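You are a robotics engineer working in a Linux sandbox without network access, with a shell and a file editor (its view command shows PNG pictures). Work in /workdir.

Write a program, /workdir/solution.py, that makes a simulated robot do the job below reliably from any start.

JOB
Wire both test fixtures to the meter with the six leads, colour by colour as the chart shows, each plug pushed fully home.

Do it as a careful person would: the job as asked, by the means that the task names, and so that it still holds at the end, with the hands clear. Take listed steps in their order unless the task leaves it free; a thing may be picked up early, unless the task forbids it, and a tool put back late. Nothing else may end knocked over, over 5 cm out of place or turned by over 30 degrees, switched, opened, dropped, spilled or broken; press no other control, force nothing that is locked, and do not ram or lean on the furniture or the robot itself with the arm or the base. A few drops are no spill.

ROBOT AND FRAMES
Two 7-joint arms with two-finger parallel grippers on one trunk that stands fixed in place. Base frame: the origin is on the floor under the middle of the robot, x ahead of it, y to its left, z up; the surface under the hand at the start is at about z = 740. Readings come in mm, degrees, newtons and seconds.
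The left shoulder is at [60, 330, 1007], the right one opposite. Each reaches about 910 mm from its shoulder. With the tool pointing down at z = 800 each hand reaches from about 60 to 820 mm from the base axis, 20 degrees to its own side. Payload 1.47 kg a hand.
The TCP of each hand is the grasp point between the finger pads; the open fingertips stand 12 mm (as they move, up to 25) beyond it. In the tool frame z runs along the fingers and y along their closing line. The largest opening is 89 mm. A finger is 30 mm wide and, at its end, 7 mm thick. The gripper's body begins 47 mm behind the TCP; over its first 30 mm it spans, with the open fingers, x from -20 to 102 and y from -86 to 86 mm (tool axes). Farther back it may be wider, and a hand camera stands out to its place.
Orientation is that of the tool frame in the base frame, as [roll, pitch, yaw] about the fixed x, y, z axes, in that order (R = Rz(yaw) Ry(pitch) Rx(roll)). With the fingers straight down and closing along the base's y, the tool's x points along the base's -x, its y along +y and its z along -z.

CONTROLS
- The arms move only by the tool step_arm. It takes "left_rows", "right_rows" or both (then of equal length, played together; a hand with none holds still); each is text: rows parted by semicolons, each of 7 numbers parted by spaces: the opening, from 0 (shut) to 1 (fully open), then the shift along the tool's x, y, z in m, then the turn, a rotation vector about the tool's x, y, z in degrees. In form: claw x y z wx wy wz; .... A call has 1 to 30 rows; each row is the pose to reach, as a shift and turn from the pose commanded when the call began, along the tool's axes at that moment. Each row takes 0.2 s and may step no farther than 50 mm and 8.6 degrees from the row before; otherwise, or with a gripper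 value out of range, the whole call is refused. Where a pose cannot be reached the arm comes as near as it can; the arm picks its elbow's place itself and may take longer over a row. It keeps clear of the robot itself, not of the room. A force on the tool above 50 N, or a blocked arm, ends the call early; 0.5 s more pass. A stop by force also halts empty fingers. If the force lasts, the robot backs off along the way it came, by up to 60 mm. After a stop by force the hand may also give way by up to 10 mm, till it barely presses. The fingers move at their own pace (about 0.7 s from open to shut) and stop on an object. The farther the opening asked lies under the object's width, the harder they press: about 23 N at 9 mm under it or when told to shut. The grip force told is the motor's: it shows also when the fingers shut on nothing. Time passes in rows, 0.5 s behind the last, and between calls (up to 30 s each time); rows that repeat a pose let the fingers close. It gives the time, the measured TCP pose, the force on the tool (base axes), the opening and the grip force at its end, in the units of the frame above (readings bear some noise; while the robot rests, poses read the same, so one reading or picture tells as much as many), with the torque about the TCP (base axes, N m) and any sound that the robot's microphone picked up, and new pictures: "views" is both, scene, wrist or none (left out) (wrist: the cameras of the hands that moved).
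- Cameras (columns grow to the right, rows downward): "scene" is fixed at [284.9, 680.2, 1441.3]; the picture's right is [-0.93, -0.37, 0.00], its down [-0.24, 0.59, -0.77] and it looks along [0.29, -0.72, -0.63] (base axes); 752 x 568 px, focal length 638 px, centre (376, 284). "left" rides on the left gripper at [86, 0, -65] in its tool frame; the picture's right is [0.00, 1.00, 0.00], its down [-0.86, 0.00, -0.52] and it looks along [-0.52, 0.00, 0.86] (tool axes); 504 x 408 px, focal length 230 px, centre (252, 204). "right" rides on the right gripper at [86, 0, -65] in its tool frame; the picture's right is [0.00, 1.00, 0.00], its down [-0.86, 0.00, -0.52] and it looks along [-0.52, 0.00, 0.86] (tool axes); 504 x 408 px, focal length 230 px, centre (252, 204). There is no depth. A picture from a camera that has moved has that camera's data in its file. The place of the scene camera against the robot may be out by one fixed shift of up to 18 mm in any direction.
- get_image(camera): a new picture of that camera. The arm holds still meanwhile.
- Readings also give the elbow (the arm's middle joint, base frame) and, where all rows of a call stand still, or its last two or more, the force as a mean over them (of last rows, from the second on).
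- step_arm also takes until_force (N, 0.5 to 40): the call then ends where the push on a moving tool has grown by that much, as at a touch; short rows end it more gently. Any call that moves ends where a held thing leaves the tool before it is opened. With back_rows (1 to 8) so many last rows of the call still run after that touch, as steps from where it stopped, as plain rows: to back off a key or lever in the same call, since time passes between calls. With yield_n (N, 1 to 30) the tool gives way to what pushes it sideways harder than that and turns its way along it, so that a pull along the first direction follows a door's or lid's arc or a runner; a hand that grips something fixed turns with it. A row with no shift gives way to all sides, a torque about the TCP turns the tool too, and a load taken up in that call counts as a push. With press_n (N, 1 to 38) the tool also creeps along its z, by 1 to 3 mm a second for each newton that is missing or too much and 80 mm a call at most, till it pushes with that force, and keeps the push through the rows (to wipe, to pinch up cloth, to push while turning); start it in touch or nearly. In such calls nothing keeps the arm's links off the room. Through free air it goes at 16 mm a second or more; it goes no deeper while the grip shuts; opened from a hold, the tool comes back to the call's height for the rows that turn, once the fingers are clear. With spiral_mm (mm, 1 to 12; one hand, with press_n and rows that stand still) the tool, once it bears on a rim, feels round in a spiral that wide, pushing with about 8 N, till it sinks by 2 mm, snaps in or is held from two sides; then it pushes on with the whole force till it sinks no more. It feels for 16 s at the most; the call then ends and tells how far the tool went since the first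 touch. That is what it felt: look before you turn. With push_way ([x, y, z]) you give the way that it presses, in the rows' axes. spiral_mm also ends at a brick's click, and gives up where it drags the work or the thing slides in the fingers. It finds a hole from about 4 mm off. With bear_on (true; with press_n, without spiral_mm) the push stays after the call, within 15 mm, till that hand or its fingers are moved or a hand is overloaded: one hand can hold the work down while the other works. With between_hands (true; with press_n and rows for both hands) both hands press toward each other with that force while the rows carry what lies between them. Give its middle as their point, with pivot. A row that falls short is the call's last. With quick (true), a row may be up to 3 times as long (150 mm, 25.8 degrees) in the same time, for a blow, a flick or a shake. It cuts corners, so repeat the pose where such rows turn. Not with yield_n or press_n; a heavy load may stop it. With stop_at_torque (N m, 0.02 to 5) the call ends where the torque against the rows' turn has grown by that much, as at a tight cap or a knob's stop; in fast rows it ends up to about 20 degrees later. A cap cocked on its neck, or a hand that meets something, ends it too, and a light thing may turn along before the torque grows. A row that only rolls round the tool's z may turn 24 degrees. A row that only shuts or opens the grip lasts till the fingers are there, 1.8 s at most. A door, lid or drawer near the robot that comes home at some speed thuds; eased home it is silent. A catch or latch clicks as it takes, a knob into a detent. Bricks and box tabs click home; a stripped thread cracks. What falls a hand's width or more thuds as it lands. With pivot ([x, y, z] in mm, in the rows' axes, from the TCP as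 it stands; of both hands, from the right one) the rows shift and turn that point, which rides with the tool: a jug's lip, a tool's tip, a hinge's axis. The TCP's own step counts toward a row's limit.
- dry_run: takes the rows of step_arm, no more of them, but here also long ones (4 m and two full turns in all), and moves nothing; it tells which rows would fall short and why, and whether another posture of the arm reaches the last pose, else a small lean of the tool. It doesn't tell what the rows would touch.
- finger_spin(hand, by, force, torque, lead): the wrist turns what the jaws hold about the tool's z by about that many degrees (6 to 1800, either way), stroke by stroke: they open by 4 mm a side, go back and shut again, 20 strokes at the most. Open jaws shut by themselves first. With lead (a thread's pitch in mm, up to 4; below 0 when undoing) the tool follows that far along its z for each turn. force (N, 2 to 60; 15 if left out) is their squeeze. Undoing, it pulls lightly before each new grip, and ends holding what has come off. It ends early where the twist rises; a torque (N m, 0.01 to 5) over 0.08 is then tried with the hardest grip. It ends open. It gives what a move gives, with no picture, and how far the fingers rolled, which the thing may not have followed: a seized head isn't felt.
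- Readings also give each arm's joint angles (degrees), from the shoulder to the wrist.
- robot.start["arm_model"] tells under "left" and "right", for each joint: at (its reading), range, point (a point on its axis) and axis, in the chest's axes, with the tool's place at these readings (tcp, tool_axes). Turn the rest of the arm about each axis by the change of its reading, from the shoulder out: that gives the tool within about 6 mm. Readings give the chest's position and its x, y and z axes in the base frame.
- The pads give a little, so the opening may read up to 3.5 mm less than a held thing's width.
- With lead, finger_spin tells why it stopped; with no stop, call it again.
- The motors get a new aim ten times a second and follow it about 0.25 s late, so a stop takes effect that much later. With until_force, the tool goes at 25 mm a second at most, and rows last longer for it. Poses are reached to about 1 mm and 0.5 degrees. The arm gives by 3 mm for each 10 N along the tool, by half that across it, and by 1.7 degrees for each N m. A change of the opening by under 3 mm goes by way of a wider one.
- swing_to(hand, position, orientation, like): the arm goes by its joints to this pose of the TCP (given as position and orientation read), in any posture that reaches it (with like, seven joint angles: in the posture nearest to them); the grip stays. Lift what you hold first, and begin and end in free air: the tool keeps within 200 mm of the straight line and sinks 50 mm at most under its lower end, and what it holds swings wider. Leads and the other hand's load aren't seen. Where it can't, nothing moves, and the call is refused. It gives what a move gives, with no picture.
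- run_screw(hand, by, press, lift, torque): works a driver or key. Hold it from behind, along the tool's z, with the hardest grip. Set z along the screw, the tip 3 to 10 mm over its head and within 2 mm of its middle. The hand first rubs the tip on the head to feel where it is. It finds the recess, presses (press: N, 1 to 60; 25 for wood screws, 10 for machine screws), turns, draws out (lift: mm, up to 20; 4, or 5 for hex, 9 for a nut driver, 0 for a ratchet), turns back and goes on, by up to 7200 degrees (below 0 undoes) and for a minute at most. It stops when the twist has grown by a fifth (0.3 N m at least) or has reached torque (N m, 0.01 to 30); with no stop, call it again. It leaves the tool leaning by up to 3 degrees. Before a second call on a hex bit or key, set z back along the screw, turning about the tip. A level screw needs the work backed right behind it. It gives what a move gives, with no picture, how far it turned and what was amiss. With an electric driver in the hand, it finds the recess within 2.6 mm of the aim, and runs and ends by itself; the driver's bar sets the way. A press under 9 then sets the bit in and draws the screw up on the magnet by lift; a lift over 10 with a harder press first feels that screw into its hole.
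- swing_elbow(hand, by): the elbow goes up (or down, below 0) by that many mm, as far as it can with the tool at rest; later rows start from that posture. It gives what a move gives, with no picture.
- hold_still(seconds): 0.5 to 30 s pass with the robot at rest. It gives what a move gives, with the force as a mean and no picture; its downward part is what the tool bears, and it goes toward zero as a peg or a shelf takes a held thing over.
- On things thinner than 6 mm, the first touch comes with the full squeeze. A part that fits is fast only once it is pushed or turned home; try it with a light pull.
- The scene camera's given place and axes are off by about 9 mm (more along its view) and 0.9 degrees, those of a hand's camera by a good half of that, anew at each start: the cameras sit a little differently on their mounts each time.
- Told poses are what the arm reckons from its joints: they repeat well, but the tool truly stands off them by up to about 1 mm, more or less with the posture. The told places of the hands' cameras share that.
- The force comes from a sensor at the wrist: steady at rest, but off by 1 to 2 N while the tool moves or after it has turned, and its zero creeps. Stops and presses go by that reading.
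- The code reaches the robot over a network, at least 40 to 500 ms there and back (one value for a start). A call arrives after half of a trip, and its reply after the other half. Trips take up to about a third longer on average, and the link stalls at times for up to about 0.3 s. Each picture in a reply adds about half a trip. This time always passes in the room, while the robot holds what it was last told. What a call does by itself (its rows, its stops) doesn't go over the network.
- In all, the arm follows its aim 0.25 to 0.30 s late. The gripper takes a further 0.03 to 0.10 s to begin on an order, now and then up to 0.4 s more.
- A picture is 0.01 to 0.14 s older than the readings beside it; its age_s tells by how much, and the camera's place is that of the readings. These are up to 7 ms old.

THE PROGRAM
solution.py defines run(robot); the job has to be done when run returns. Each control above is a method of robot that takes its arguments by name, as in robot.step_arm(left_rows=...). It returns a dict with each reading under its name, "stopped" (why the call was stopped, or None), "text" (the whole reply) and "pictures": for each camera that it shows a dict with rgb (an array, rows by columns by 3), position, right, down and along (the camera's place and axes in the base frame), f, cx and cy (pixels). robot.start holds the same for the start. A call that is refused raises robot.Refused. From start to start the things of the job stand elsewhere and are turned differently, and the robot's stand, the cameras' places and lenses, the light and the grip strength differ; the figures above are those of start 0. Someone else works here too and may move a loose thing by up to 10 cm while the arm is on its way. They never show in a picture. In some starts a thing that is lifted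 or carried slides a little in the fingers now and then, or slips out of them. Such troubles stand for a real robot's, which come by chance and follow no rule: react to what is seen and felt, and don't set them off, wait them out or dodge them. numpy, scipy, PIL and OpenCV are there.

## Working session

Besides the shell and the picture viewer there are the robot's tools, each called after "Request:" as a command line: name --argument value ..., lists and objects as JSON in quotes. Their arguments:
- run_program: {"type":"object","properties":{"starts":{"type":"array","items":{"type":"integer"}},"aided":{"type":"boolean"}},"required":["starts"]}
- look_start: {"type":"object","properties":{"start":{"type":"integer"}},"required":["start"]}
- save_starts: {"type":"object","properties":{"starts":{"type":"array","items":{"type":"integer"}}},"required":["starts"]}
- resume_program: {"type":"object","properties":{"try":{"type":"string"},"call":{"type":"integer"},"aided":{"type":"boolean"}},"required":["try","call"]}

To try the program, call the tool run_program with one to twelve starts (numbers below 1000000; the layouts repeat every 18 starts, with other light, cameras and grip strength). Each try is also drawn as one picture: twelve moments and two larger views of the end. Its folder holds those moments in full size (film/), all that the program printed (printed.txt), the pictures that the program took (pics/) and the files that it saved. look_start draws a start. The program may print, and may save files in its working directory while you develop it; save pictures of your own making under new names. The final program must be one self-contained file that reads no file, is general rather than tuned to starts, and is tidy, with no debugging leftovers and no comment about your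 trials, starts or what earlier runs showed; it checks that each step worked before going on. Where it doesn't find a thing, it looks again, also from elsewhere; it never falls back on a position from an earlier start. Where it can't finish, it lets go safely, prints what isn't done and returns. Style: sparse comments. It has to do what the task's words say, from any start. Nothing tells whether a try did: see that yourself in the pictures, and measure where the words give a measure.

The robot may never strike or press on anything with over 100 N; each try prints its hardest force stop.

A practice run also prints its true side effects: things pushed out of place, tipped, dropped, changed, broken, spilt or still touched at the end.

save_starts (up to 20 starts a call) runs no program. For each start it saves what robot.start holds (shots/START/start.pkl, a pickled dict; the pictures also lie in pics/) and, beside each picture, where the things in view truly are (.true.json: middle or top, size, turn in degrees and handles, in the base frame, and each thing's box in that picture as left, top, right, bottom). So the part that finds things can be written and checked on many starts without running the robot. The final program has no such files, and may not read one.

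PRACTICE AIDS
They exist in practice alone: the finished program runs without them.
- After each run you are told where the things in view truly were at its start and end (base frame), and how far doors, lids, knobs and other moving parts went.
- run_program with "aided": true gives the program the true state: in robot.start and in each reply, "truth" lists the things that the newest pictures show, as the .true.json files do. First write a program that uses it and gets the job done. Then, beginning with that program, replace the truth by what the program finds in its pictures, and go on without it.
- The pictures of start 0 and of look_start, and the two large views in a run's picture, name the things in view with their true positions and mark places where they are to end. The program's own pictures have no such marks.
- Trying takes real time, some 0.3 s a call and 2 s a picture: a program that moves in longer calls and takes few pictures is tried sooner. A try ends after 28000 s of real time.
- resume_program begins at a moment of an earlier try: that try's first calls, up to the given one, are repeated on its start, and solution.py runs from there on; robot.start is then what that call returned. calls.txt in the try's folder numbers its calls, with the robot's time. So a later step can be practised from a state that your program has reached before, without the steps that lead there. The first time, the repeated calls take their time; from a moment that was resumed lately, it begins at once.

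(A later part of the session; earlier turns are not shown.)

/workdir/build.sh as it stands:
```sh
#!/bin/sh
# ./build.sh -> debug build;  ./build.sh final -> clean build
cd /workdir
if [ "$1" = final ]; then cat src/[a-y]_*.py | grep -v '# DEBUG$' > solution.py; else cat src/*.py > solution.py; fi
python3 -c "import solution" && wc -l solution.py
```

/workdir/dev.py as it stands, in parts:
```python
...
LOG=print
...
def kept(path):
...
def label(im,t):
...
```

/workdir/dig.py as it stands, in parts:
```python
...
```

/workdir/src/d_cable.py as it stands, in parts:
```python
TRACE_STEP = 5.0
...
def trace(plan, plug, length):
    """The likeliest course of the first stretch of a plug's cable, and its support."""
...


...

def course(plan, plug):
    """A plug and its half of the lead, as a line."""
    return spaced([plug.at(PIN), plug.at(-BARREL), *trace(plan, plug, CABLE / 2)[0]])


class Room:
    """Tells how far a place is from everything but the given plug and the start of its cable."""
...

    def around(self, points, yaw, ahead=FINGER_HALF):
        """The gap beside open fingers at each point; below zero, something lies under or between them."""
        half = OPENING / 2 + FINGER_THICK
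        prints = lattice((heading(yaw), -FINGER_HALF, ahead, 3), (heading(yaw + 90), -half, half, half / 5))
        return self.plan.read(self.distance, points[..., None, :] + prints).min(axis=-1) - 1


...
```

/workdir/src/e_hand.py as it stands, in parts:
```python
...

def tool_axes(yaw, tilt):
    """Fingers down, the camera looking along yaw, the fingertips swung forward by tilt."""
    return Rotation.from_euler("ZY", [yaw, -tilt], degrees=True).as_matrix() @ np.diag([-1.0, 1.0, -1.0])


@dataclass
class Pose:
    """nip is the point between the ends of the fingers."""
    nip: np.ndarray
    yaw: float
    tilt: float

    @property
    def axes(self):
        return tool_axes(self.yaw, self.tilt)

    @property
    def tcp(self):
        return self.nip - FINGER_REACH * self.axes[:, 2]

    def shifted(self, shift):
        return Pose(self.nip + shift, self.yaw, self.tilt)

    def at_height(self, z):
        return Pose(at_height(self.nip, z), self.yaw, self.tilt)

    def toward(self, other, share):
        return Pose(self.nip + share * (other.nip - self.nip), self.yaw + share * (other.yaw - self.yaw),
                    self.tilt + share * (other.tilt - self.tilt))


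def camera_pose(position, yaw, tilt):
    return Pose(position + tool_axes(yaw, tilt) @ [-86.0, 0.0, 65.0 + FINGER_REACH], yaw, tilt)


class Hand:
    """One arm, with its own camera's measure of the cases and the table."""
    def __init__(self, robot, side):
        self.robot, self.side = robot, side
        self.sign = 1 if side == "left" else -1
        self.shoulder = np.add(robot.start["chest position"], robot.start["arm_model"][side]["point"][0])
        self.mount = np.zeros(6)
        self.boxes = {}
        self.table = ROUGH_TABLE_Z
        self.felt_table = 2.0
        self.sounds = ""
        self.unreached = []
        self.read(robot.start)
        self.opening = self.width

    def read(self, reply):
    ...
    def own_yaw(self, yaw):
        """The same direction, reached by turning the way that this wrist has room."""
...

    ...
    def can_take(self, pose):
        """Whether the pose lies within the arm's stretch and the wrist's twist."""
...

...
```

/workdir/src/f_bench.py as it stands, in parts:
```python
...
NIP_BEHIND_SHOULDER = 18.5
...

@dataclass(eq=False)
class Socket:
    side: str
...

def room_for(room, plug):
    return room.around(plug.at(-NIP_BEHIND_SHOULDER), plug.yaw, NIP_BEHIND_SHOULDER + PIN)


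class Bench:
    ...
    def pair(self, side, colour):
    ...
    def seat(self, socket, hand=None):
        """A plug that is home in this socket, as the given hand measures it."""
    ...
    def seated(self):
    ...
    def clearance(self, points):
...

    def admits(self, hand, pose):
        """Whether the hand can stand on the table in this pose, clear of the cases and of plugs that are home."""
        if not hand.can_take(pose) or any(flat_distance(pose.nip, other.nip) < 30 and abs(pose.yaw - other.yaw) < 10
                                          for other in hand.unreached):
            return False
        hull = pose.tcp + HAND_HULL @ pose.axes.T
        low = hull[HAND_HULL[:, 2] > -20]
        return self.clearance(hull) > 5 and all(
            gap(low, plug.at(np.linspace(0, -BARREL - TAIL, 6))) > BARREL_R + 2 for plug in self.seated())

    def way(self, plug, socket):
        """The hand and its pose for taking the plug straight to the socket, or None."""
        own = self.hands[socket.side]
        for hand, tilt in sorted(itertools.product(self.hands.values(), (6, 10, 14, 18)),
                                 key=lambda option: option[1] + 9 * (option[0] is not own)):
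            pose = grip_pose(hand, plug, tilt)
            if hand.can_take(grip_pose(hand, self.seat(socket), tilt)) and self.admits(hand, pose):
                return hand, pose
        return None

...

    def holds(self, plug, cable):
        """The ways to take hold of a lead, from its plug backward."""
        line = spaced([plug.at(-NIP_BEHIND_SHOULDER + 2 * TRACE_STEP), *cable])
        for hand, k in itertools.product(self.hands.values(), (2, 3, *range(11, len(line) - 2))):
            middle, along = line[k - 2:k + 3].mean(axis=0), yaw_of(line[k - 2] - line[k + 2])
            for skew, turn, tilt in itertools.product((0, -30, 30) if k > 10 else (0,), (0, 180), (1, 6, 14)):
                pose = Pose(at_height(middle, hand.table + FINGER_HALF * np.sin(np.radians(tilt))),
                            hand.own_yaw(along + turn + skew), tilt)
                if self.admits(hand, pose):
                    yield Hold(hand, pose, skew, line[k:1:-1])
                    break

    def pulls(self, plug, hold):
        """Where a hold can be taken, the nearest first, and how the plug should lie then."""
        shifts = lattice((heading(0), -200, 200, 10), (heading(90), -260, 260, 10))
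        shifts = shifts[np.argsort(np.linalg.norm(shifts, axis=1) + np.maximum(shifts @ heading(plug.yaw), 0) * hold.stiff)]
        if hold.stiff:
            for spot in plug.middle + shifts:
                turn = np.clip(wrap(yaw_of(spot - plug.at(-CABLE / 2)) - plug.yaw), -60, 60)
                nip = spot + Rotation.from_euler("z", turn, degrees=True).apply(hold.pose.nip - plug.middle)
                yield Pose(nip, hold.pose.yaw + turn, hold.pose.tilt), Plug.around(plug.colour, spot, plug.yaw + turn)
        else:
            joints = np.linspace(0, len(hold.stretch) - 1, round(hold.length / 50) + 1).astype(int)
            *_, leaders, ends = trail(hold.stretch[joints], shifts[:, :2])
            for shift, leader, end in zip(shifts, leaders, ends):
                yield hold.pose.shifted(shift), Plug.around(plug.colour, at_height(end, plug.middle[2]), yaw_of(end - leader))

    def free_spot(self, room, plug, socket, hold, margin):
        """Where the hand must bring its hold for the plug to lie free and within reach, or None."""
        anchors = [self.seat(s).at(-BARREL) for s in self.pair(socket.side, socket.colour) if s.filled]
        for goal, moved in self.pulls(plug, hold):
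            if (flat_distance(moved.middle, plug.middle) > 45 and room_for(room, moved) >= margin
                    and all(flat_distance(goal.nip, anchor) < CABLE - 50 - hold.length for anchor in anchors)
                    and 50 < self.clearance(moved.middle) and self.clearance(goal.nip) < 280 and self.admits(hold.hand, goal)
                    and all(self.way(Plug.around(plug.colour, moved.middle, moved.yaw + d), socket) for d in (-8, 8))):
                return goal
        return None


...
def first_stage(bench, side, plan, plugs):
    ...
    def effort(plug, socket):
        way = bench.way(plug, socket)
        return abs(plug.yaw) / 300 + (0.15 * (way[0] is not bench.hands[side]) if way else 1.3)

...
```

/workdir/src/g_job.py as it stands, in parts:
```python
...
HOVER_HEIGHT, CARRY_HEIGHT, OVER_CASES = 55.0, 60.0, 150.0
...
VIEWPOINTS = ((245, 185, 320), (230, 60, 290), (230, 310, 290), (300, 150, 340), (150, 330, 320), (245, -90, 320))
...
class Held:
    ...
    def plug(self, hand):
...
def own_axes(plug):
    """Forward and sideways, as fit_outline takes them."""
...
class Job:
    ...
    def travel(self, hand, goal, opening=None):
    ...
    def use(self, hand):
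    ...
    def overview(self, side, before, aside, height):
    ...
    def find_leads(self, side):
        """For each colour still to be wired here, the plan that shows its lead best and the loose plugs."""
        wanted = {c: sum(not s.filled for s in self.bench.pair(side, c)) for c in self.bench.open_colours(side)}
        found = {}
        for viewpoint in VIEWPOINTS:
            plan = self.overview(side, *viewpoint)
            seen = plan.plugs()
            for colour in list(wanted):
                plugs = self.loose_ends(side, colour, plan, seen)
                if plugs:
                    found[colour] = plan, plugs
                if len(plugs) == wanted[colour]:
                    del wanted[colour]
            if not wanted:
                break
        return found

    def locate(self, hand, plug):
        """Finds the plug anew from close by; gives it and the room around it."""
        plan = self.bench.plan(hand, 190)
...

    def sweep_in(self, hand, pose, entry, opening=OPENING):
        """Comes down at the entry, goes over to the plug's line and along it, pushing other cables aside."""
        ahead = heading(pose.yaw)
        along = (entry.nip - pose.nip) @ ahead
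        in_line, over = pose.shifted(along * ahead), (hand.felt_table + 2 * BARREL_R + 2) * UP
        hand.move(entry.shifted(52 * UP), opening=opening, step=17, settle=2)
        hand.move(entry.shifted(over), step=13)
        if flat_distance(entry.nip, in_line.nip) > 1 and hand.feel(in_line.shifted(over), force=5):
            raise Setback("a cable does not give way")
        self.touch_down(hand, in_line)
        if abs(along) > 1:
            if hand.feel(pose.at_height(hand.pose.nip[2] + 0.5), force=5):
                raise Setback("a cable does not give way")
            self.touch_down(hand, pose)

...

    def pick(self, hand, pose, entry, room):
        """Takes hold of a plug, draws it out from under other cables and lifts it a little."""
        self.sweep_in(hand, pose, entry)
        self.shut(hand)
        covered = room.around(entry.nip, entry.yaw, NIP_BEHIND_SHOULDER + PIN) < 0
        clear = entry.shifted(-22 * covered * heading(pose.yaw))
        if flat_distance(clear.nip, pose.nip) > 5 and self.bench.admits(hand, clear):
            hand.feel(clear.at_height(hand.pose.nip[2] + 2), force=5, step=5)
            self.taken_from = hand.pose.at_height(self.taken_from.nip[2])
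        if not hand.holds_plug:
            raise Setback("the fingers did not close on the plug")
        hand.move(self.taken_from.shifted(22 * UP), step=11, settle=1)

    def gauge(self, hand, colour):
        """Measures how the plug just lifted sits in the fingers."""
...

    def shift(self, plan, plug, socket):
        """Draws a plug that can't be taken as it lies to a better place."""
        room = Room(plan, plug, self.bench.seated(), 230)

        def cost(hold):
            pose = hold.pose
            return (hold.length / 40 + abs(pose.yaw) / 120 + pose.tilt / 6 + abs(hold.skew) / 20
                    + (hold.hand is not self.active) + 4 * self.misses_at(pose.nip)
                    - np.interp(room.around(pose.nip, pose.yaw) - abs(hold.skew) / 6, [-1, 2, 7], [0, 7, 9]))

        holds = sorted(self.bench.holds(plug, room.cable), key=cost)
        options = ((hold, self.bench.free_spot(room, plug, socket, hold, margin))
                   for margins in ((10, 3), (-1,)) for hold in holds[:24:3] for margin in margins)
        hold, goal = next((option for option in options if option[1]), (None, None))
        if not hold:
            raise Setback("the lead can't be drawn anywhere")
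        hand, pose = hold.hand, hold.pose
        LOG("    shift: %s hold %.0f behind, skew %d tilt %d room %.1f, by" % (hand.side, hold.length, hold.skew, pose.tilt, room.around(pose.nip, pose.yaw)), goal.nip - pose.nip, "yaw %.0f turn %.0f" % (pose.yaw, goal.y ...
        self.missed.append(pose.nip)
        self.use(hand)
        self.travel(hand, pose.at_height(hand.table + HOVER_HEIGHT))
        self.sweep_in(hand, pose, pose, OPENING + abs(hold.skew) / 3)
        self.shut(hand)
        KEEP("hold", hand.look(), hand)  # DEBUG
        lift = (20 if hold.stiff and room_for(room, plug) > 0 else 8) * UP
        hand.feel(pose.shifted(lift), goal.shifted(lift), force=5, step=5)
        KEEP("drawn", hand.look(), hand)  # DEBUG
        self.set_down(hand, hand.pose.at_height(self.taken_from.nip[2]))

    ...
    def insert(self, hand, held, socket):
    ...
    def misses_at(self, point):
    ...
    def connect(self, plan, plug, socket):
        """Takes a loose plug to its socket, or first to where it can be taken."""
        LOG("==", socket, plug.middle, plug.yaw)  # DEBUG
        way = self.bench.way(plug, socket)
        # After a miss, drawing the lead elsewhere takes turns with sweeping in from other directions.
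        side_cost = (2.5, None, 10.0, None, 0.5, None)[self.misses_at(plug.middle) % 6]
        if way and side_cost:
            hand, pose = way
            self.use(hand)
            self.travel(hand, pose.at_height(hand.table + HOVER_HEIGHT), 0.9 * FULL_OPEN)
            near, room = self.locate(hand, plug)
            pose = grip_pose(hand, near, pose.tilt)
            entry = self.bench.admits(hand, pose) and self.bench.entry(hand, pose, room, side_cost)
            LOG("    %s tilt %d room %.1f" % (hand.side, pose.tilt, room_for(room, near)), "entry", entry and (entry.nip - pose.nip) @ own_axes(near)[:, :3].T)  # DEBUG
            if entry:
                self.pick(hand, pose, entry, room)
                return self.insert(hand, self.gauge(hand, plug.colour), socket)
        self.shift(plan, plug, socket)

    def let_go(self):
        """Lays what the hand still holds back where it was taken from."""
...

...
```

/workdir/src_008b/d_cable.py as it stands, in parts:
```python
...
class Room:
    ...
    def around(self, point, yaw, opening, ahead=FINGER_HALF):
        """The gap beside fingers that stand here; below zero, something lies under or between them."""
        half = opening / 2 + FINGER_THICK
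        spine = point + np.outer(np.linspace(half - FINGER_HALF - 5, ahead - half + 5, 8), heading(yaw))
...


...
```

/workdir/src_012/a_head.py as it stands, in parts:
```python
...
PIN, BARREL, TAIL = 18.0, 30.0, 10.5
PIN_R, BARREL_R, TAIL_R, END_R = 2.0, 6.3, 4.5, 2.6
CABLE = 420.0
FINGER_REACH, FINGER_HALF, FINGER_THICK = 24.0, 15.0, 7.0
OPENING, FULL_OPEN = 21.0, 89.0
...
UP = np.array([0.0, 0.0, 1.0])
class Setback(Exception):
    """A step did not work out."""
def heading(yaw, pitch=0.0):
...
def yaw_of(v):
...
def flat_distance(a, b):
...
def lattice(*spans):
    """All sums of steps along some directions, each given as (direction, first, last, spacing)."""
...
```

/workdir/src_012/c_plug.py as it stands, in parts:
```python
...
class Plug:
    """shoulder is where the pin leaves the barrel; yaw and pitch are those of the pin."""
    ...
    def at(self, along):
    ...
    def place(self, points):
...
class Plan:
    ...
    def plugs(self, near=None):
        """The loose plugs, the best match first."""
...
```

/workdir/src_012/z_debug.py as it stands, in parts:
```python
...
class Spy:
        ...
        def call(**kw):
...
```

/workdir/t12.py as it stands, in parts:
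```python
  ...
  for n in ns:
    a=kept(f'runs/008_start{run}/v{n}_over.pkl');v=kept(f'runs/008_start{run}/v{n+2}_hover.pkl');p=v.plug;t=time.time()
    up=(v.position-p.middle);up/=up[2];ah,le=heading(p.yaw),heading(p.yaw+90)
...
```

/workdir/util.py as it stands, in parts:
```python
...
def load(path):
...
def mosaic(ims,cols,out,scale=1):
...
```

```bash
cd /workdir && python3 - <<'E'
def sub(f,a,b):
    s=open(f).read(); assert s.count(a)==1,(f,a,s.count(a)); open(f,'w').write(s.replace(a,b))
def between(f,a,b,new):
    s=open(f).read(); i=s.index(a); j=s.index(b,i); open(f,'w').write(s[:i]+new+s[j:])
open('ed.py','w').write('''def sub(f,a,b):
    s=open(f).read(); assert s.count(a)==1,(f,a,s.count(a)); open(f,'w').write(s.replace(a,b))
def between(f,a,b,new):
    s=open(f).read(); i=s.index(a); j=s.index(b,i); open(f,'w').write(s[:i]+new+s[j:])
a,b,c,d,h,f,g,z=['src/'+n+'.py' for n in 'a_head b_rig c_plug d_cable e_hand f_bench g_job z_debug'.split()]
''')
h='src/e_hand.py';g='src/g_job.py'
sub(h,'''                return
        self.unreached''','''                return
            if np.linalg.norm(self.force) > 10:
                break
        self.unreached''')
between(g,"    def shift(self","        hand, pose = hold.hand",'''    def choose_hold(self, room, plug, socket):
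        """The freest hold near the plug from which it can be drawn to a better place, and that hold's goal."""
        def cost(hold):
            pose = hold.pose
            return (hold.length / 40 + abs(pose.yaw) / 120 + pose.tilt / 6 + abs(hold.skew) / 20
                    + (hold.hand is not self.active) + 4 * self.misses_at(pose.nip)
                    - np.interp(room.around(pose.nip, pose.yaw) - abs(hold.skew) / 6, [-1, 2, 7], [0, 7, 9]))

        holds = sorted(self.bench.holds(plug, room.cable), key=cost)[:24:3]
        for margins in ((10, 3), (-1,)):
            for hold, margin in itertools.product(holds, margins):
                goal = self.bench.free_spot(room, plug, socket, hold, margin)
                if goal:
                    return hold, goal
        raise Setback("the lead can't be drawn anywhere")

    def shift(self, plan, plug, socket):
        """Draws a plug that can't be taken as it lies to a better place."""
        room = Room(plan, plug, self.bench.seated(), 230)
        hold, goal = self.choose_hold(room, plug, socket)
''')
E
cat > sh.py <<'E'
from dev import *
# sh.py run:call[:colour],...  draws the shift that would be chosen for plugs without way or room
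class R:
    start=pickle.load(open('shots/0/start.pkl','rb'));Refused=KeyError
R.start.setdefault('stopped',None);R.start.setdefault('text','')
def jobfor(run,v):
    job=Job(R);boxes={}
    for f in glob.glob(f'runs/{run}/v*_survey0.pkl'): boxes.update(kept(f).boxes)
    job.bench.boxes=boxes
    for c,sh,yaw in v.d['extra']:
        min(job.bench.sockets,key=lambda s:flat_distance(job.bench.seat(s).shoulder,sh)).filled=True
    job.active=job.hands['A' if v.d['side']=='left' else 'B'];job.active.look=lambda:v
    return job
if __name__=='__main__':
  ims=[]
  for spec in sys.argv[1].split(','):
    run,call,*col=spec.split(':')
    v=kept(glob.glob(f'runs/{run}/v{int(call):03d}_over.pkl')[0]);job=jobfor(run,v)
    side='A' if v.d['side']=='left' else 'B'
    plan=job.bench.plan(job.active,380)
    for p in plan.plugs():
        if p.score<.6 or (col and p.colour[0]!=col[0]): continue
        ss=[s for s in job.bench.pair(side,p.colour) if not s.filled]
        if not ss: continue
        room=Room(plan,p,job.bench.seated(),230)
        if not col and job.bench.way(p,ss[0]) and room_for(room,p)>0: continue
        t=time.time()
        try: hold,goal=job.choose_hold(room,p,ss[0])
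        except Setback as e: print(spec,e,time.time()-t);continue
        moved=[m for g,m in job.bench.pulls(p,hold) if np.allclose(g.nip,goal.nip)][0]
        print(spec,p.colour,p.middle,p.yaw,hold.hand.side,hold.length,hold.skew,'yaw %.0f tilt %d'%(hold.pose.yaw,hold.pose.tilt),goal.nip-hold.pose.nip,'%.1fs'%(time.time()-t))
        im=np.ascontiguousarray(np.clip(plan.rgb*1.2,0,255).astype(np.uint8))
        P=lambda q:tuple(int(x) for x in np.round(q[:2]-plan.origin))
        for pose,c in((hold.pose,(0,255,0)),(goal,(255,0,255))):
            cv2.polylines(im,[np.array([P(pose.nip+a*15*heading(pose.yaw)+b*17*heading(pose.yaw+90)) for a,b in((1,1),(1.6,0),(1,-1),(-1,-1),(-1,1))])],True,c,1)
        cv2.arrowedLine(im,P(moved.at(-40)),P(moved.at(18)),(255,0,255),2)
        for q in room.cable: cv2.circle(im,P(q),1,(255,255,255),-1)
        r,c=P(p.middle)[::-1]
        im=cv2.copyMakeBorder(im,300,300,300,300,0)[r+100:r+500,c+60:c+380]
        ims.append(label(im.transpose(1,0,2)[::-1,::-1],spec[9:]))
  mosaic(ims,4,'tmp/a.png',1)
E
python3 dig.py '010_start8' x | grep == | head -12;  python3 dig.py '010_start7' x | grep == | head -5; ls runs/010_start8/*over* | sed 's/.*\/v//;s/_over.pkl//' | tr '\n' ' '
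```

```text
[104 156] == red plug at meter B [ 484. -324.5 745.9] 35.0
[113 169] == black plug at fixture B2 [ 536.5 -532.8 745.9] -40.0
[136 205] == red plug at meter B [ 482.5 -320.2 745.9] 40.0
[142 216] == red plug at meter B [ 483. -319.8 745.9] 40.0
[148 226] == red plug at meter B [ 482.2 -320.5 745.9] 45.0
[152 233] == red plug at meter B [ 481.8 -320.2 745.9] 45.0
[156 240] == red plug at meter B [ 481.8 -320.2 745.9] 45.0
[160 246] == red plug at meter B [ 482.2 -320.5 745.9] 45.0
[164 253] == red plug at meter B [ 482.5 -320.2 745.9] 45.0
[168 260] == red plug at meter B [ 482.2 -320.5 745.9] 45.0
[270 415] == red plug at meter A [584.8 151.5 747.8] 70.0
[285 435] == red plug at meter A [575.2 132. 747.8] 70.0
028 030_hover.pkl 047 049_hover.pkl 066 068_hover.pkl 085 087_hover.pkl 104 106_hover.pkl 113 115_hover.pkl 136 138_hover.pkl 142 144_hover.pkl 148 152 156 160 164 168 173 175_hover.pkl 192 194_hover.pkl 211 213_hover.pkl 230 232_hover.pkl 249 251_hover.pkl 268 270 272_hover.pkl 285 287_hover.pkl 290 292_hover.pkl 299 301_hover.pkl 304 306_hover.pkl 309 311_hover.pkl 324 326_hover.pkl 339 341_hover.pkl 353 357 361 363_hover.pkl 367 369_hover.pkl 373 375_hover.pkl 379 383 387 391 395 399 401_hover.pkl 405 407_hover.pkl 411 415 417_hover.pkl 422 424_hover.pkl 436 438_hover.pkl 441 443_hover.pkl 455 457_hover.pkl 469 472_hover.pkl 486 488_hover.pkl 500 503_hover.pkl 516 518_hover.pkl 531 533_hover.pkl 546 548_hover.pkl 561 563 565_hover.pkl 593 597 601 605 609 611_hover.pkl 615 619 623 627 631 635 639 641_hover.pkl 645 649 654 656_hover.pkl 663 669 675 681 687 693 699 705 711 717 723 729 735 750 754 756_hover.pkl 760 762_hover.pkl 766 770 774 778 782 786 790 792_hover.pkl 796 800 804 808 813 819 825 831 837 843 849 855 861 867 873 879 885 891 906 909 
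```

```bash
cd /workdir && python3 sh.py 010_start3:183:b,010_start3:246,010_start3:257:b,010_start8:104,010_start8:136,010_start8:270,010_start8:285
```

```text
010_start3:183:b black [690.   70.  746.3] 95.0 left 190.0 0 yaw 98 tilt 1 [-90. 170.   0.] 0.3s
010_start3:246 yellow [610.5 184.5 746.3] 10.0 left 50.0 0 yaw 4 tilt 1 [-40.7 -22.1   0. ] 0.3s
010_start3:246 black [690.8  69.2 746.3] 95.0 left 195.0 0 yaw 97 tilt 1 [-90. 170.   0.] 0.3s
010_start3:257:b black [701.8  69.2 746.3] 75.0 left 175.0 0 yaw 105 tilt 1 [-60. 120.   0.] 0.3s
010_start8:104 red [ 484.  -324.5  746.3] 35.0 right 0.0 0 yaw -145 tilt 1 [  19.4 -117.8    0. ] 3.2s
010_start8:136 red [ 481.8 -321.   746.3] 40.0 right 135.0 0 yaw -118 tilt 1 [ 200. -200.    0.] 5.4s
010_start8:270 red [ 482.  -323.8  746.3] 40.0 right 0.0 0 yaw -140 tilt 1 [-68.5  89.    0. ] 0.2s
010_start8:270 red [585.  152.5 746.3] 70.0 left 95.0 0 yaw 67 tilt 1 [-120.   70.    0.] 1.3s
010_start8:285 red [ 482.8 -324.8  746.3] 40.0 right 0.0 0 yaw -140 tilt 1 [-68.5  89.    0. ] 0.3s
```

View /workdir/tmp/a.png

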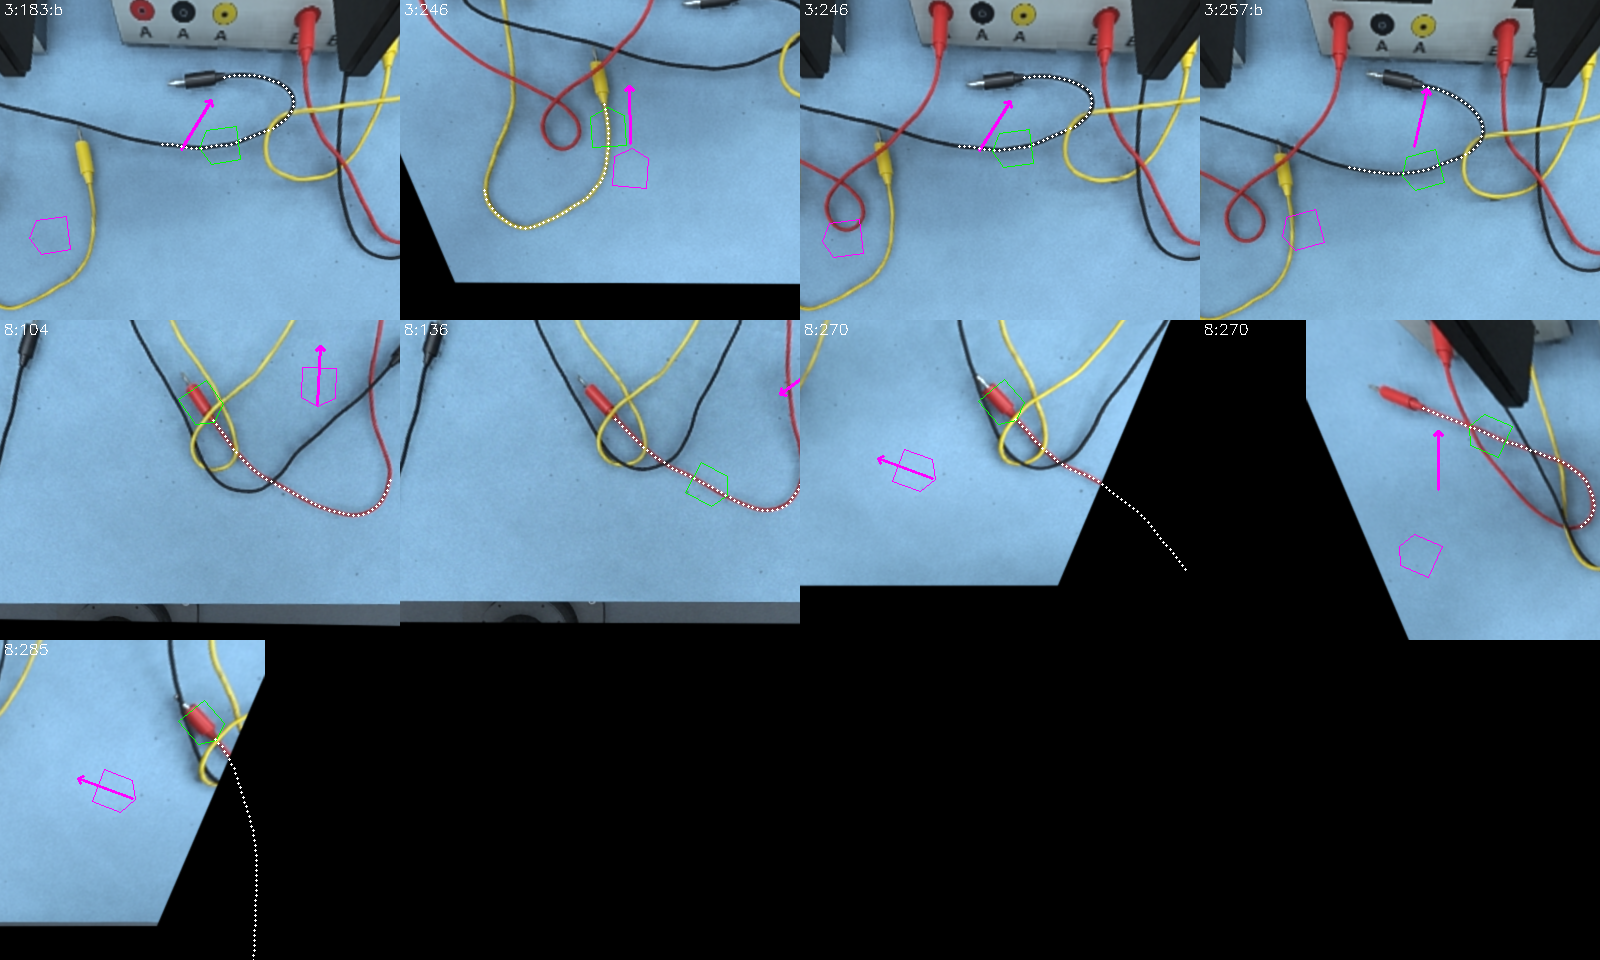

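```bash
cd /workdir && python3 - <<'E'
from ed import *
sub(d,'''    def around(self, points, yaw, ahead=FINGER_HALF):''','''    def around(self, points, yaw, ahead=FINGER_HALF, opening=OPENING):''')
sub(d,"half = OPENING / 2 + FINGER_THICK","half = opening / 2 + FINGER_THICK")
between(f,"@dataclass\nclass Hold","def room_for",'''@dataclass
class Hold:
    """A grip on a lead, turned by skew against it; stretch is the lead's line from there to the plug."""
    hand: Hand
    pose: Pose
    skew: float
    stretch: np.ndarray = None

    @property
    def opening(self):
        return OPENING + abs(self.skew) / 2

    @property
    def along(self):
        return self.pose.yaw - self.skew

    @property
    def length(self):
        return (len(self.stretch) - 1) * TRACE_STEP

    @property
    def stiff(self):
        return self.length < 80


def grip_pose(hand, plug, tilt, skew=0.0):
    nip = plug.at(-NIP_BEHIND_SHOULDER) + (FINGER_HALF * np.sin(np.radians(tilt)) - BARREL_R) * UP
    return Pose(nip, hand.own_yaw(plug.yaw + skew), tilt)


''')
between(f,"    def way(self","    def holds(self",'''    def way(self, plug, socket, hands=None):
        """The hold for taking the plug straight to the socket, or None."""
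        seat = self.seat(socket)
        options = itertools.product(hands or self.hands.values(), (6, 10, 14, 18), (0, -12, 12, -24, 24))
        for hand, tilt, skew in sorted(options, key=lambda o: 9 * (o[0] is not self.hands[socket.side]) + o[1] + abs(o[2])):
            pose = grip_pose(hand, plug, tilt, skew)
            if self.admits(hand, pose) and hand.can_take(grip_pose(hand, seat, tilt)):
                return Hold(hand, pose, skew)
        return None

    def entry(self, hold, room, side_cost):
        """The nearest place where the fingers can come down freely, to sweep from there to the hold; or None."""
        pose, steps = hold.pose, lattice((heading(0), -66, 54, 3), (heading(90), -36, 36, 3))
        steps = steps[np.argsort(np.abs(steps) @ [1, side_cost, 0])]
        shifts = Rotation.from_euler("z", hold.along, degrees=True).apply(steps)
        gaps = room.around(pose.nip + shifts, pose.yaw, opening=hold.opening)
        free = shifts[gaps > np.minimum(np.linalg.norm(shifts, axis=1) / 6, 2)]
        return next((entry for entry in map(pose.shifted, free) if self.admits(hold.hand, entry)), None)

''')
sub(f,"(0, -30, 30) if k > 10 else (0,)","(0, -24, 24)")
sub(f,'''        shifts = lattice((heading(0), -200, 200, 10), (heading(90), -260, 260, 10))
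        shifts = shifts[np.argsort(np.linalg.norm(shifts, axis=1) + np.maximum(shifts @ heading(plug.yaw), 0) * hold.stiff)]
''','''        shifts = np.array([length * heading(yaw) for length in range(50, 240, 15) for yaw in range(0, 360, 10)])
''')
between(f,"    def free_spot(self","@dataclass(eq=False)\nclass Stage",'''    def best_pull(self, room, plug, socket, hold, bound):
        """The cost, if below the bound, and the goal of the pull that leaves the plug freest and easiest to take."""
        anchors = [self.seat(s).at(-BARREL) for s in self.pair(socket.side, socket.colour) if s.filled]
        best = None
        for goal, moved in self.pulls(plug, hold):
            cost = (flat_distance(goal.nip, hold.pose.nip) + 2 * max((moved.middle - plug.middle) @ heading(plug.yaw), 0)) / 60
            if (cost > bound or flat_distance(moved.middle, plug.middle) < 45 or self.clearance(moved.middle) < 50
                    or any(flat_distance(goal.nip, anchor) > CABLE - 50 - hold.length for anchor in anchors)):
                continue
            cost += np.interp(room_for(room, moved), [-1, 3, 14], [5, 2, 0])
            if cost < bound and self.clearance(goal.nip) < 280 and self.admits(hold.hand, goal):
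                ways = [self.way(Plug.around(plug.colour, moved.middle, moved.yaw + spring), socket) for spring in (-10, 10)]
                cost += sum(abs(way.skew) / 24 if way else 3 for way in ways)
                if cost < bound:
                    bound, best = cost, goal
        return bound, best


''')
between(g,"    def sweep_in(self","        in_line, over",'''    def sweep_in(self, hold, entry):
        """Comes down at the entry, goes over to the lead's line and along it, pushing other cables aside."""
        hand, pose, ahead = hold.hand, hold.pose, heading(hold.along)
        along = (entry.nip - pose.nip) @ ahead
''')
sub(g,"opening=opening, step=17","opening=hold.opening, step=17")
sub(g,'''    def pick(self, hand, pose, entry, room):
        """Takes hold of a plug, draws it out from under other cables and lifts it a little."""
        self.sweep_in(hand, pose, entry)
''','''    def pick(self, hold, entry, room):
        """Takes hold of a plug, draws it out from under other cables and lifts it a little."""
        hand, pose = hold.hand, hold.pose
        self.sweep_in(hold, entry)
''')
between(g,"        def cost(hold):","    def shift(self",'''        def cost(hold):
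            pose = hold.pose
            return (hold.length / 50 + abs(pose.yaw) / 120 + pose.tilt / 6 + abs(hold.skew) / 20
                    + (hold.hand is not self.active) + 4 * self.misses_at(pose.nip)
                    + np.interp(room.around(pose.nip, pose.yaw, opening=hold.opening), [-1, 2, 7], [9, 2, 0]))

        least, best = np.inf, None
        for hold in sorted(self.bench.holds(plug, room.cable), key=cost)[:30:3]:
            effort, goal = self.bench.best_pull(room, plug, socket, hold, least - cost(hold))
            if goal:
                least, best = cost(hold) + effort, (hold, goal)
        if not best:
            raise Setback("the lead can't be drawn anywhere")
        return best

''')
sub(g,"self.sweep_in(hand, pose, pose, OPENING + abs(hold.skew) / 3)","self.sweep_in(hold, pose)")
between(g,"        way = self.bench.way(plug, socket)\n        # After","    def let_go(",'''        hold = self.bench.way(plug, socket)
        # After a miss, drawing the lead elsewhere takes turns with sweeping in from other directions.
        side_cost = (2.5, None, 10.0, None, 0.5, None)[self.misses_at(plug.middle) % 6]
        if hold and side_cost:
            hand = hold.hand
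            self.use(hand)
            self.travel(hand, hold.pose.at_height(hand.table + HOVER_HEIGHT), 0.9 * FULL_OPEN)
            near, room = self.locate(hand, plug)
            hold = self.bench.way(near, socket, [hand])
            entry = hold and self.bench.entry(hold, room, side_cost)
            LOG("    %s tilt %s skew %s room %.1f" % (hand.side, hold and hold.pose.tilt, hold and hold.skew, room_for(room, near)), "entry", entry and (entry.nip - hold.pose.nip) @ own_axes(near)[:, :3].T)  # DEBUG
            if entry:
                self.pick(hold, entry, room)
                return self.insert(hand, self.gauge(hand, plug.colour), socket)
        self.shift(plan, plug, socket)

''')
sub(f,"(0.15 * (way[0] is not bench.hands[side]) if way else 1.3)","(0.15 * (way.hand is not bench.hands[side]) + abs(way.skew) / 50 if way else 1.3)")
sub(h,'''def tool_axes(yaw, tilt):
    """Fingers down, the camera looking along yaw, the fingertips swung forward by tilt."""
    return Rotation.from_euler("ZY", [yaw, -tilt], degrees=True).as_matrix() @ np.diag([-1.0, 1.0, -1.0])''','''def tool_axes(yaw, tilt):
    """Fingers down, the camera looking along yaw, the fingertips swung forward by tilt."""
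    return np.array([-heading(yaw, tilt), heading(yaw + 90), heading(yaw, tilt - 90)]).T''')
E
python3 - <<'E'
from dev import *
print(np.abs(tool_axes(33,12)-Rotation.from_euler("ZY", [33, -12], degrees=True).as_matrix() @ np.diag([-1.0, 1.0, -1.0])).max())
E
python3 sh.py 010_start3:183:b,010_start3:246:y,010_start8:104,010_start8:136,010_start8:270:r,010_start8:113:b; ./build.sh
```

```text
1.3877787807814457e-16
010_start3:183:b black [690.   70.  746.3] 95.0 left 190.0 0 yaw 98 tilt 1 [-92.5 160.2   0. ] 0.4s
010_start3:246:y yellow [610.5 184.5 746.3] 10.0 left 55.0 0 yaw -0 tilt 1 [-41.9 -33.5   0. ] 0.4s
010_start8:104 red [ 484.  -324.5  746.3] 35.0 right 140.0 0 yaw -117 tilt 1 [  32.1 -182.2    0. ] 1.5s
010_start8:136 red [ 481.8 -321.   746.3] 40.0 right 150.0 0 yaw -120 tilt 1 [ 138.2 -164.7    0. ] 1.3s
010_start8:270:r red [ 482.  -323.8  746.3] 40.0 right 0.0 0 yaw -140 tilt 1 [-78.7  94.7   0. ] 0.5s
010_start8:270:r red [585.  152.5 746.3] 70.0 left 95.0 0 yaw 67 tilt 1 [-121.2   70.     0. ] 0.6s
010_start8:113:b black [ 536.5 -532.8  746.3] -40.0 right 95.0 0 yaw -50 tilt 1 [ 42.8 117.5   0. ] 0.4s
010_start8:113:b black [ 542.  -155.   746.3] -15.0 right 0.0 0 yaw -15 tilt 1 [-24.7 -42.5   0. ] 0.4s
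010_start8:113:b black [560.  -93.2 746.3] -15.0 right 0.0 0 yaw -15 tilt 1 [-0.1 49.1  0. ] 0.4s
1550 solution.py
```

View /workdir/tmp/a.png

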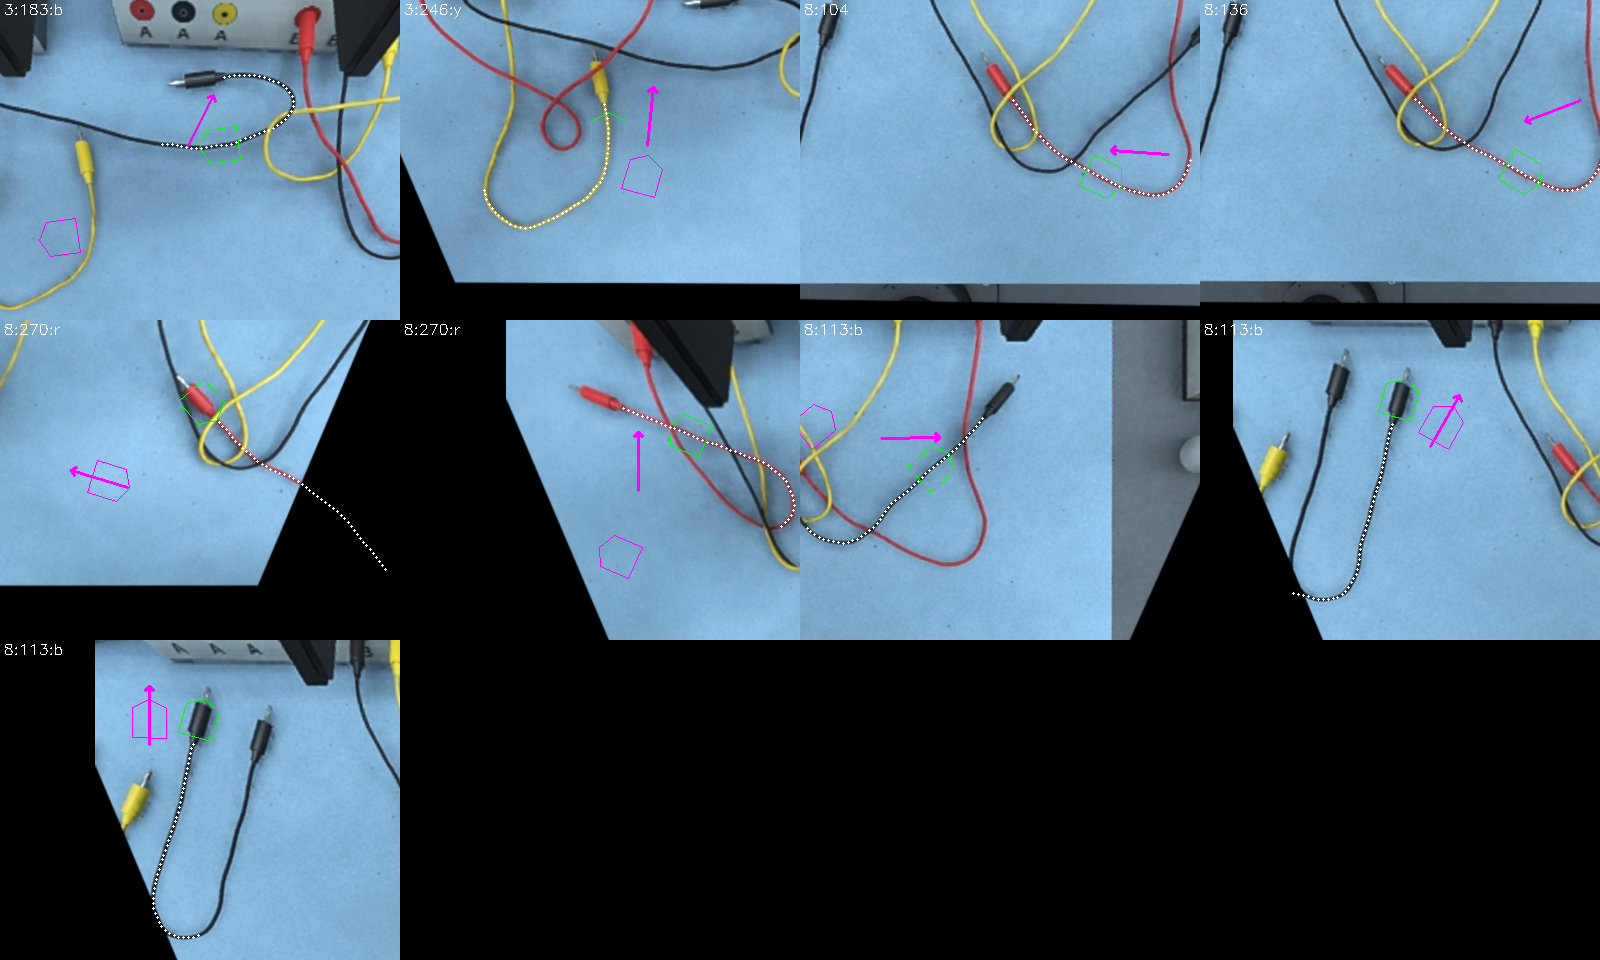

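```bash
cd /workdir && python3 - <<'E'
from ed import *
sub(f,'''            cost += np.interp(room_for(room, moved), [-1, 3, 14], [5, 2, 0])
            if cost < bound and self.clearance(goal.nip) < 280 and self.admits(hold.hand, goal):''','''            cost += np.interp(room_for(room, moved), [-1, 3, 14], [6, 2, 0]) + (moved.yaw / 45) ** 2
            if cost < bound and self.before_cases(goal.nip) and self.admits(hold.hand, goal):''')
sub(f,'''    def admits(self''','''    def before_cases(self, point):
        meter = self.boxes["meter"]
        offset = meter.centre - point
        return 0 < offset @ heading(meter.yaw) < 300 and abs(offset @ heading(meter.yaw + 90)) < 450

    def admits(self''')
sub(d,'''def course(plan, plug):''','''def far_end(plan, seated):
    """Where the other plug of a lead should lie, going by its cable."""
    path, _ = trace(plan, seated, CABLE + BARREL / 2)
    return Plug.around(seated.colour, at_height(path[-1], plan.z), yaw_of(path[-1] - path[-7]))


def course(plan, plug):''')
sub(g,'''            if not wanted:
                break
        return found
''','''            if not wanted:
                return found
        plan = self.overview(side, *VIEWPOINTS[0])
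        seated = [self.bench.seat(s) for colour in wanted for s in self.bench.pair(side, colour) if s.filled]
        return found or {plug.colour: (plan, [far_end(plan, plug)]) for plug in seated}
''')
sub(g,"        if hold and side_cost:\n","        if hold and side_cost and plug.score:\n")
E
python3 sh.py 010_start3:183:b,010_start8:104,010_start8:136,010_start8:113:b; ./build.sh
```

```text
010_start3:183:b black [690.   70.  746.3] 95.0 left 190.0 0 yaw 98 tilt 1 [-92.5 160.2   0. ] 0.5s
010_start8:104 red [ 484.  -324.5  746.3] 35.0 right 0.0 0 yaw -145 tilt 1 [  21.1 -120.9    0. ] 1.7s
010_start8:136 red [ 481.8 -321.   746.3] 40.0 right 125.0 0 yaw -116 tilt 1 [  29.5 -167.4    0. ] 1.7s
010_start8:113:b black [ 536.5 -532.8  746.3] -40.0 right 95.0 0 yaw -50 tilt 1 [-108.3   62.5    0. ] 0.5s
010_start8:113:b black [ 542.  -155.   746.3] -15.0 right 0.0 0 yaw -15 tilt 1 [-43.4  24.7   0. ] 0.4s
010_start8:113:b black [560.  -93.2 746.3] -15.0 right 0.0 0 yaw -15 tilt 1 [-0.1 49.1  0. ] 0.4s
1563 solution.py
```

Request:
run_program --starts '[3,7,8]' --aided true

```text
start 3: the program ran to its end; ended at 789 s after 444 calls; force stops 0; side effects: none; picture: runs/013_start3/film.png
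truly, at the start (base frame, mm): red test lead middle [498.0, 415.0, 743.0]; red plug middle [629.0, 378.0, 746.0], turned -119.0 degrees; red plug middle [598.0, 322.0, 746.0], turned -119.0 degrees; black test lead middle [506.0, 75.0, 743.0]; black plug middle [633.0, 123.0, 746.0], turned -81.0 degrees; black plug middle [641.0, 59.0, 746.0], turned -88.0 degrees; yellow test lead middle [476.0, 180.0, 743.0]; yellow plug middle [592.0, 251.0, 746.0], turned -72.0 degrees; yellow plug middle [612.0, 190.0, 746.0], turned -72.0 degrees; yellow test lead middle [486.0, 7.0, 743.0]; yellow plug middle [622.0, 8.0, 746.0], turned -102.0 degrees; yellow plug middle [607.0, -55.0, 746.0], turned -103.0 degrees; black test lead middle [506.0, -298.0, 743.0]; black plug middle [638.0, -253.0, 746.0], turned -80.0 degrees; black plug middle [638.0, -317.0, 746.0], turned -86.0 degrees; red test lead middle [504.0, -261.0, 743.0]
truly, at the end (base frame, mm): red test lead middle [590.0, 228.0, 761.0]; red plug middle [708.0, 330.0, 782.0], turned -91.0 degrees; red plug middle [715.0, 124.0, 782.0], turned -93.0 degrees; black test lead middle [604.0, 157.0, 762.0]; black plug middle [707.0, 294.0, 782.0], turned -90.0 degrees; black plug middle [714.0, 88.0, 782.0], turned -92.0 degrees; yellow test lead middle [589.0, 155.0, 758.0]; yellow plug middle [707.0, 258.0, 782.0], turned -90.0 degrees; yellow plug middle [712.0, 52.0, 782.0], turned -93.0 degrees; yellow test lead middle [650.0, -52.0, 776.0]; yellow plug middle [705.0, -92.0, 782.0], turned -93.0 degrees; yellow plug middle [727.0, -189.0, 782.0], turned -98.0 degrees; black test lead middle [627.0, -101.0, 770.0]; black plug middle [707.0, -56.0, 782.0], turned -92.0 degrees; black plug middle [723.0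, -225.0, 782.0], turned -97.0 degrees; red test lead middle [607.0, -114.0, 760.0]
Looking for the meter and fixture A again: the arm fell short
Looking for the meter and fixture B again: the arm fell short
All twelve plugs are home.

start 7: the program ran to its end; ended at 454 s after 280 calls; force stops 0; side effects: none; picture: runs/013_start7/film.png
truly, at the start (base frame, mm): red test lead middle [276.0, 243.0, 742.0]; red plug middle [411.0, 261.0, 746.0], turned -96.0 degrees; red plug middle [404.0, 197.0, 746.0], turned -96.0 degrees; black test lead middle [350.0, 3.0, 743.0]; black plug middle [484.0, 25.0, 746.0], turned -94.0 degrees; black plug middle [479.0, -38.0, 746.0], turned -94.0 degrees; yellow test lead middle [348.0, 134.0, 743.0]; yellow plug middle [477.0, 178.0, 746.0], turned -85.0 degrees; yellow plug middle [483.0, 114.0, 746.0], turned -85.0 degrees; yellow test lead middle [336.0, -148.0, 743.0]; yellow plug middle [471.0, -134.0, 746.0], turned -97.0 degrees; yellow plug middle [463.0, -198.0, 746.0], turned -97.0 degrees; black test lead middle [271.0, -318.0, 743.0]; black plug middle [406.0, -346.0, 746.0], turned -117.0 degrees; black plug middle [376.0, -403.0, 746.0], turned -117.0 degrees; red test lead middle [362.0, -291.0, 743.0]
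truly, at the end (base frame, mm): red test lead middle [438.0, 103.0, 761.0]; red plug middle [552.0, 193.0, 782.0], turned -96.0 degrees; red plug middle [573.0, 23.0, 782.0], turned -90.0 degrees; black test lead middle [437.0, 67.0, 761.0]; black plug middle [548.0, 158.0, 782.0], turned -96.0 degrees; black plug middle [573.0, -13.0, 782.0], turned -90.0 degrees; yellow test lead middle [435.0, 37.0, 760.0]; yellow plug middle [545.0, 122.0, 782.0], turned -96.0 degrees; yellow plug middle [573.0, -49.0, 782.0], turned -90.0 degrees; yellow test lead middle [433.0, -236.0, 755.0]; yellow plug middle [573.0, -193.0, 782.0], turned -90.0 degrees; yellow plug middle [541.0, -291.0, 782.0], turned -87.0 degrees; black test lead middle [434.0, -233.0, 762.0]; black plug middle [573.0, -157.0, 782.0], turned -90.0 degrees; black plug middle [543.0, -327.0, 782.0], turned -87.0 degrees; red test lead middle [444.0, -240.0, 760.0]
All twelve plugs are home.

start 8: the program crashed; ended at 807 s after 522 calls; force stops 1, the hardest at 60 N; side effects: red test lead a is still touched; picture: runs/013_start8/film.png
truly, at the start (base frame, mm): red test lead middle [446.0, 117.0, 743.0]; red plug middle [552.0, 202.0, 746.0], turned -64.0 degrees; red plug middle [580.0, 145.0, 746.0], turned -67.0 degrees; black test lead middle [429.0, -87.0, 743.0]; black plug middle [565.0, -93.0, 746.0], turned -106.0 degrees; black plug middle [547.0, -154.0, 746.0], turned -106.0 degrees; yellow test lead middle [377.0, 54.0, 743.0]; yellow plug middle [511.0, 28.0, 746.0], turned -112.0 degrees; yellow plug middle [484.0, -30.0, 746.0], turned -115.0 degrees; yellow test lead middle [401.0, -194.0, 743.0]; yellow plug middle [535.0, -220.0, 746.0], turned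 -115.0 degrees; yellow plug middle [508.0, -278.0, 746.0], turned -115.0 degrees; black test lead middle [401.0, -456.0, 743.0]; black plug middle [536.0, -441.0, 746.0], turned -98.0 degrees; black plug middle [528.0, -505.0, 746.0], turned -98.0 degrees; red test lead middle [355.0, -375.0, 743.0]
truly, at the end (base frame, mm): red test lead middle [499.0, 4.0, 763.0]; red plug middle [611.0, -82.0, 782.0], turned -92.0 degrees; black test lead middle [493.0, -36.0, 755.0]; black plug middle [622.0, 51.0, 782.0], turned -82.0 degrees; black plug middle [610.0, -119.0, 782.0], turned -91.0 degrees; yellow test lead middle [499.0, -49.0, 757.0]; yellow plug middle [627.0, 15.0, 782.0], turned -82.0 degrees; yellow plug middle [609.0, -155.0, 782.0], turned -91.0 degrees; yellow test lead middle [498.0, -319.0, 759.0]; yellow plug middle [607.0, -299.0, 782.0], turned -91.0 degrees; yellow plug middle [615.0, -422.0, 782.0], turned -88.0 degrees; black test lead middle [491.0, -371.0, 761.0]; black plug middle [607.0, -263.0, 782.0], turned -91.0 degrees; black plug middle [616.0, -458.0, 782.0], turned -88.0 degrees; red test lead middle [502.0, -361.0, 761.0]; red plug middle [608.0, -227.0, 782.0], turned -91.0 degrees
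Traceback (most recent call last):
  File "solution.py", line 1504, in run
    Job(robot).run()
    ~~~~~~~~~~~~~~^^
  File "solution.py", line 1493, in run
    self.work()
    ~~~~~~~~~^^
  File "solution.py", line 1481, in work
    self.wire(side)
    ~~~~~~~~~^^^^^^
  File "solution.py", line 1418, in wire
    self.connect(plan, plug, socket)
    ~~~~~~~~~~~~^^^^^^^^^^^^^^^^^^^^
  File "solution.py", line 1385, in connect
    self.shift(plan, plug, socket)
    ~~~~~~~~~~^^^^^^^^^^^^^^^^^^^^
  File "solution.py", line 1314, in shift
    hand.feel(pose.shifted(lift), goal.shifted(lift), force=5, step=5)
    ~~~~~~~~~^^^^^^^^^^^^^^^^^^^^^^^^^^^^^^^^^^^^^^^^^^^^^^^^^^^^^^^^^
  File "solution.py", line 776, in feel
    self.send(goals, step, 0, until_force=force)
    ~~~~~~~~~^^^^^^^^^^^^^^^^^^^^^^^^^^^^^^^^^^^
  File "solution.py", line 744, in send
    MOVED(self, poses[first:first + 30][-1], options)  # DEBUG
    ~~~~~^^^^^^^^^^^^^^^^^^^^^^^^^^^^^^^^^^^^^^^^^^^^
  File "solution.py", line 1542, in MOVED
    if DBG["calls"] > LIMIT: raise SystemError("limit")
                             ^^^^^^^^^^^^^^^^^^^^^^^^^^
SystemError: limit
```

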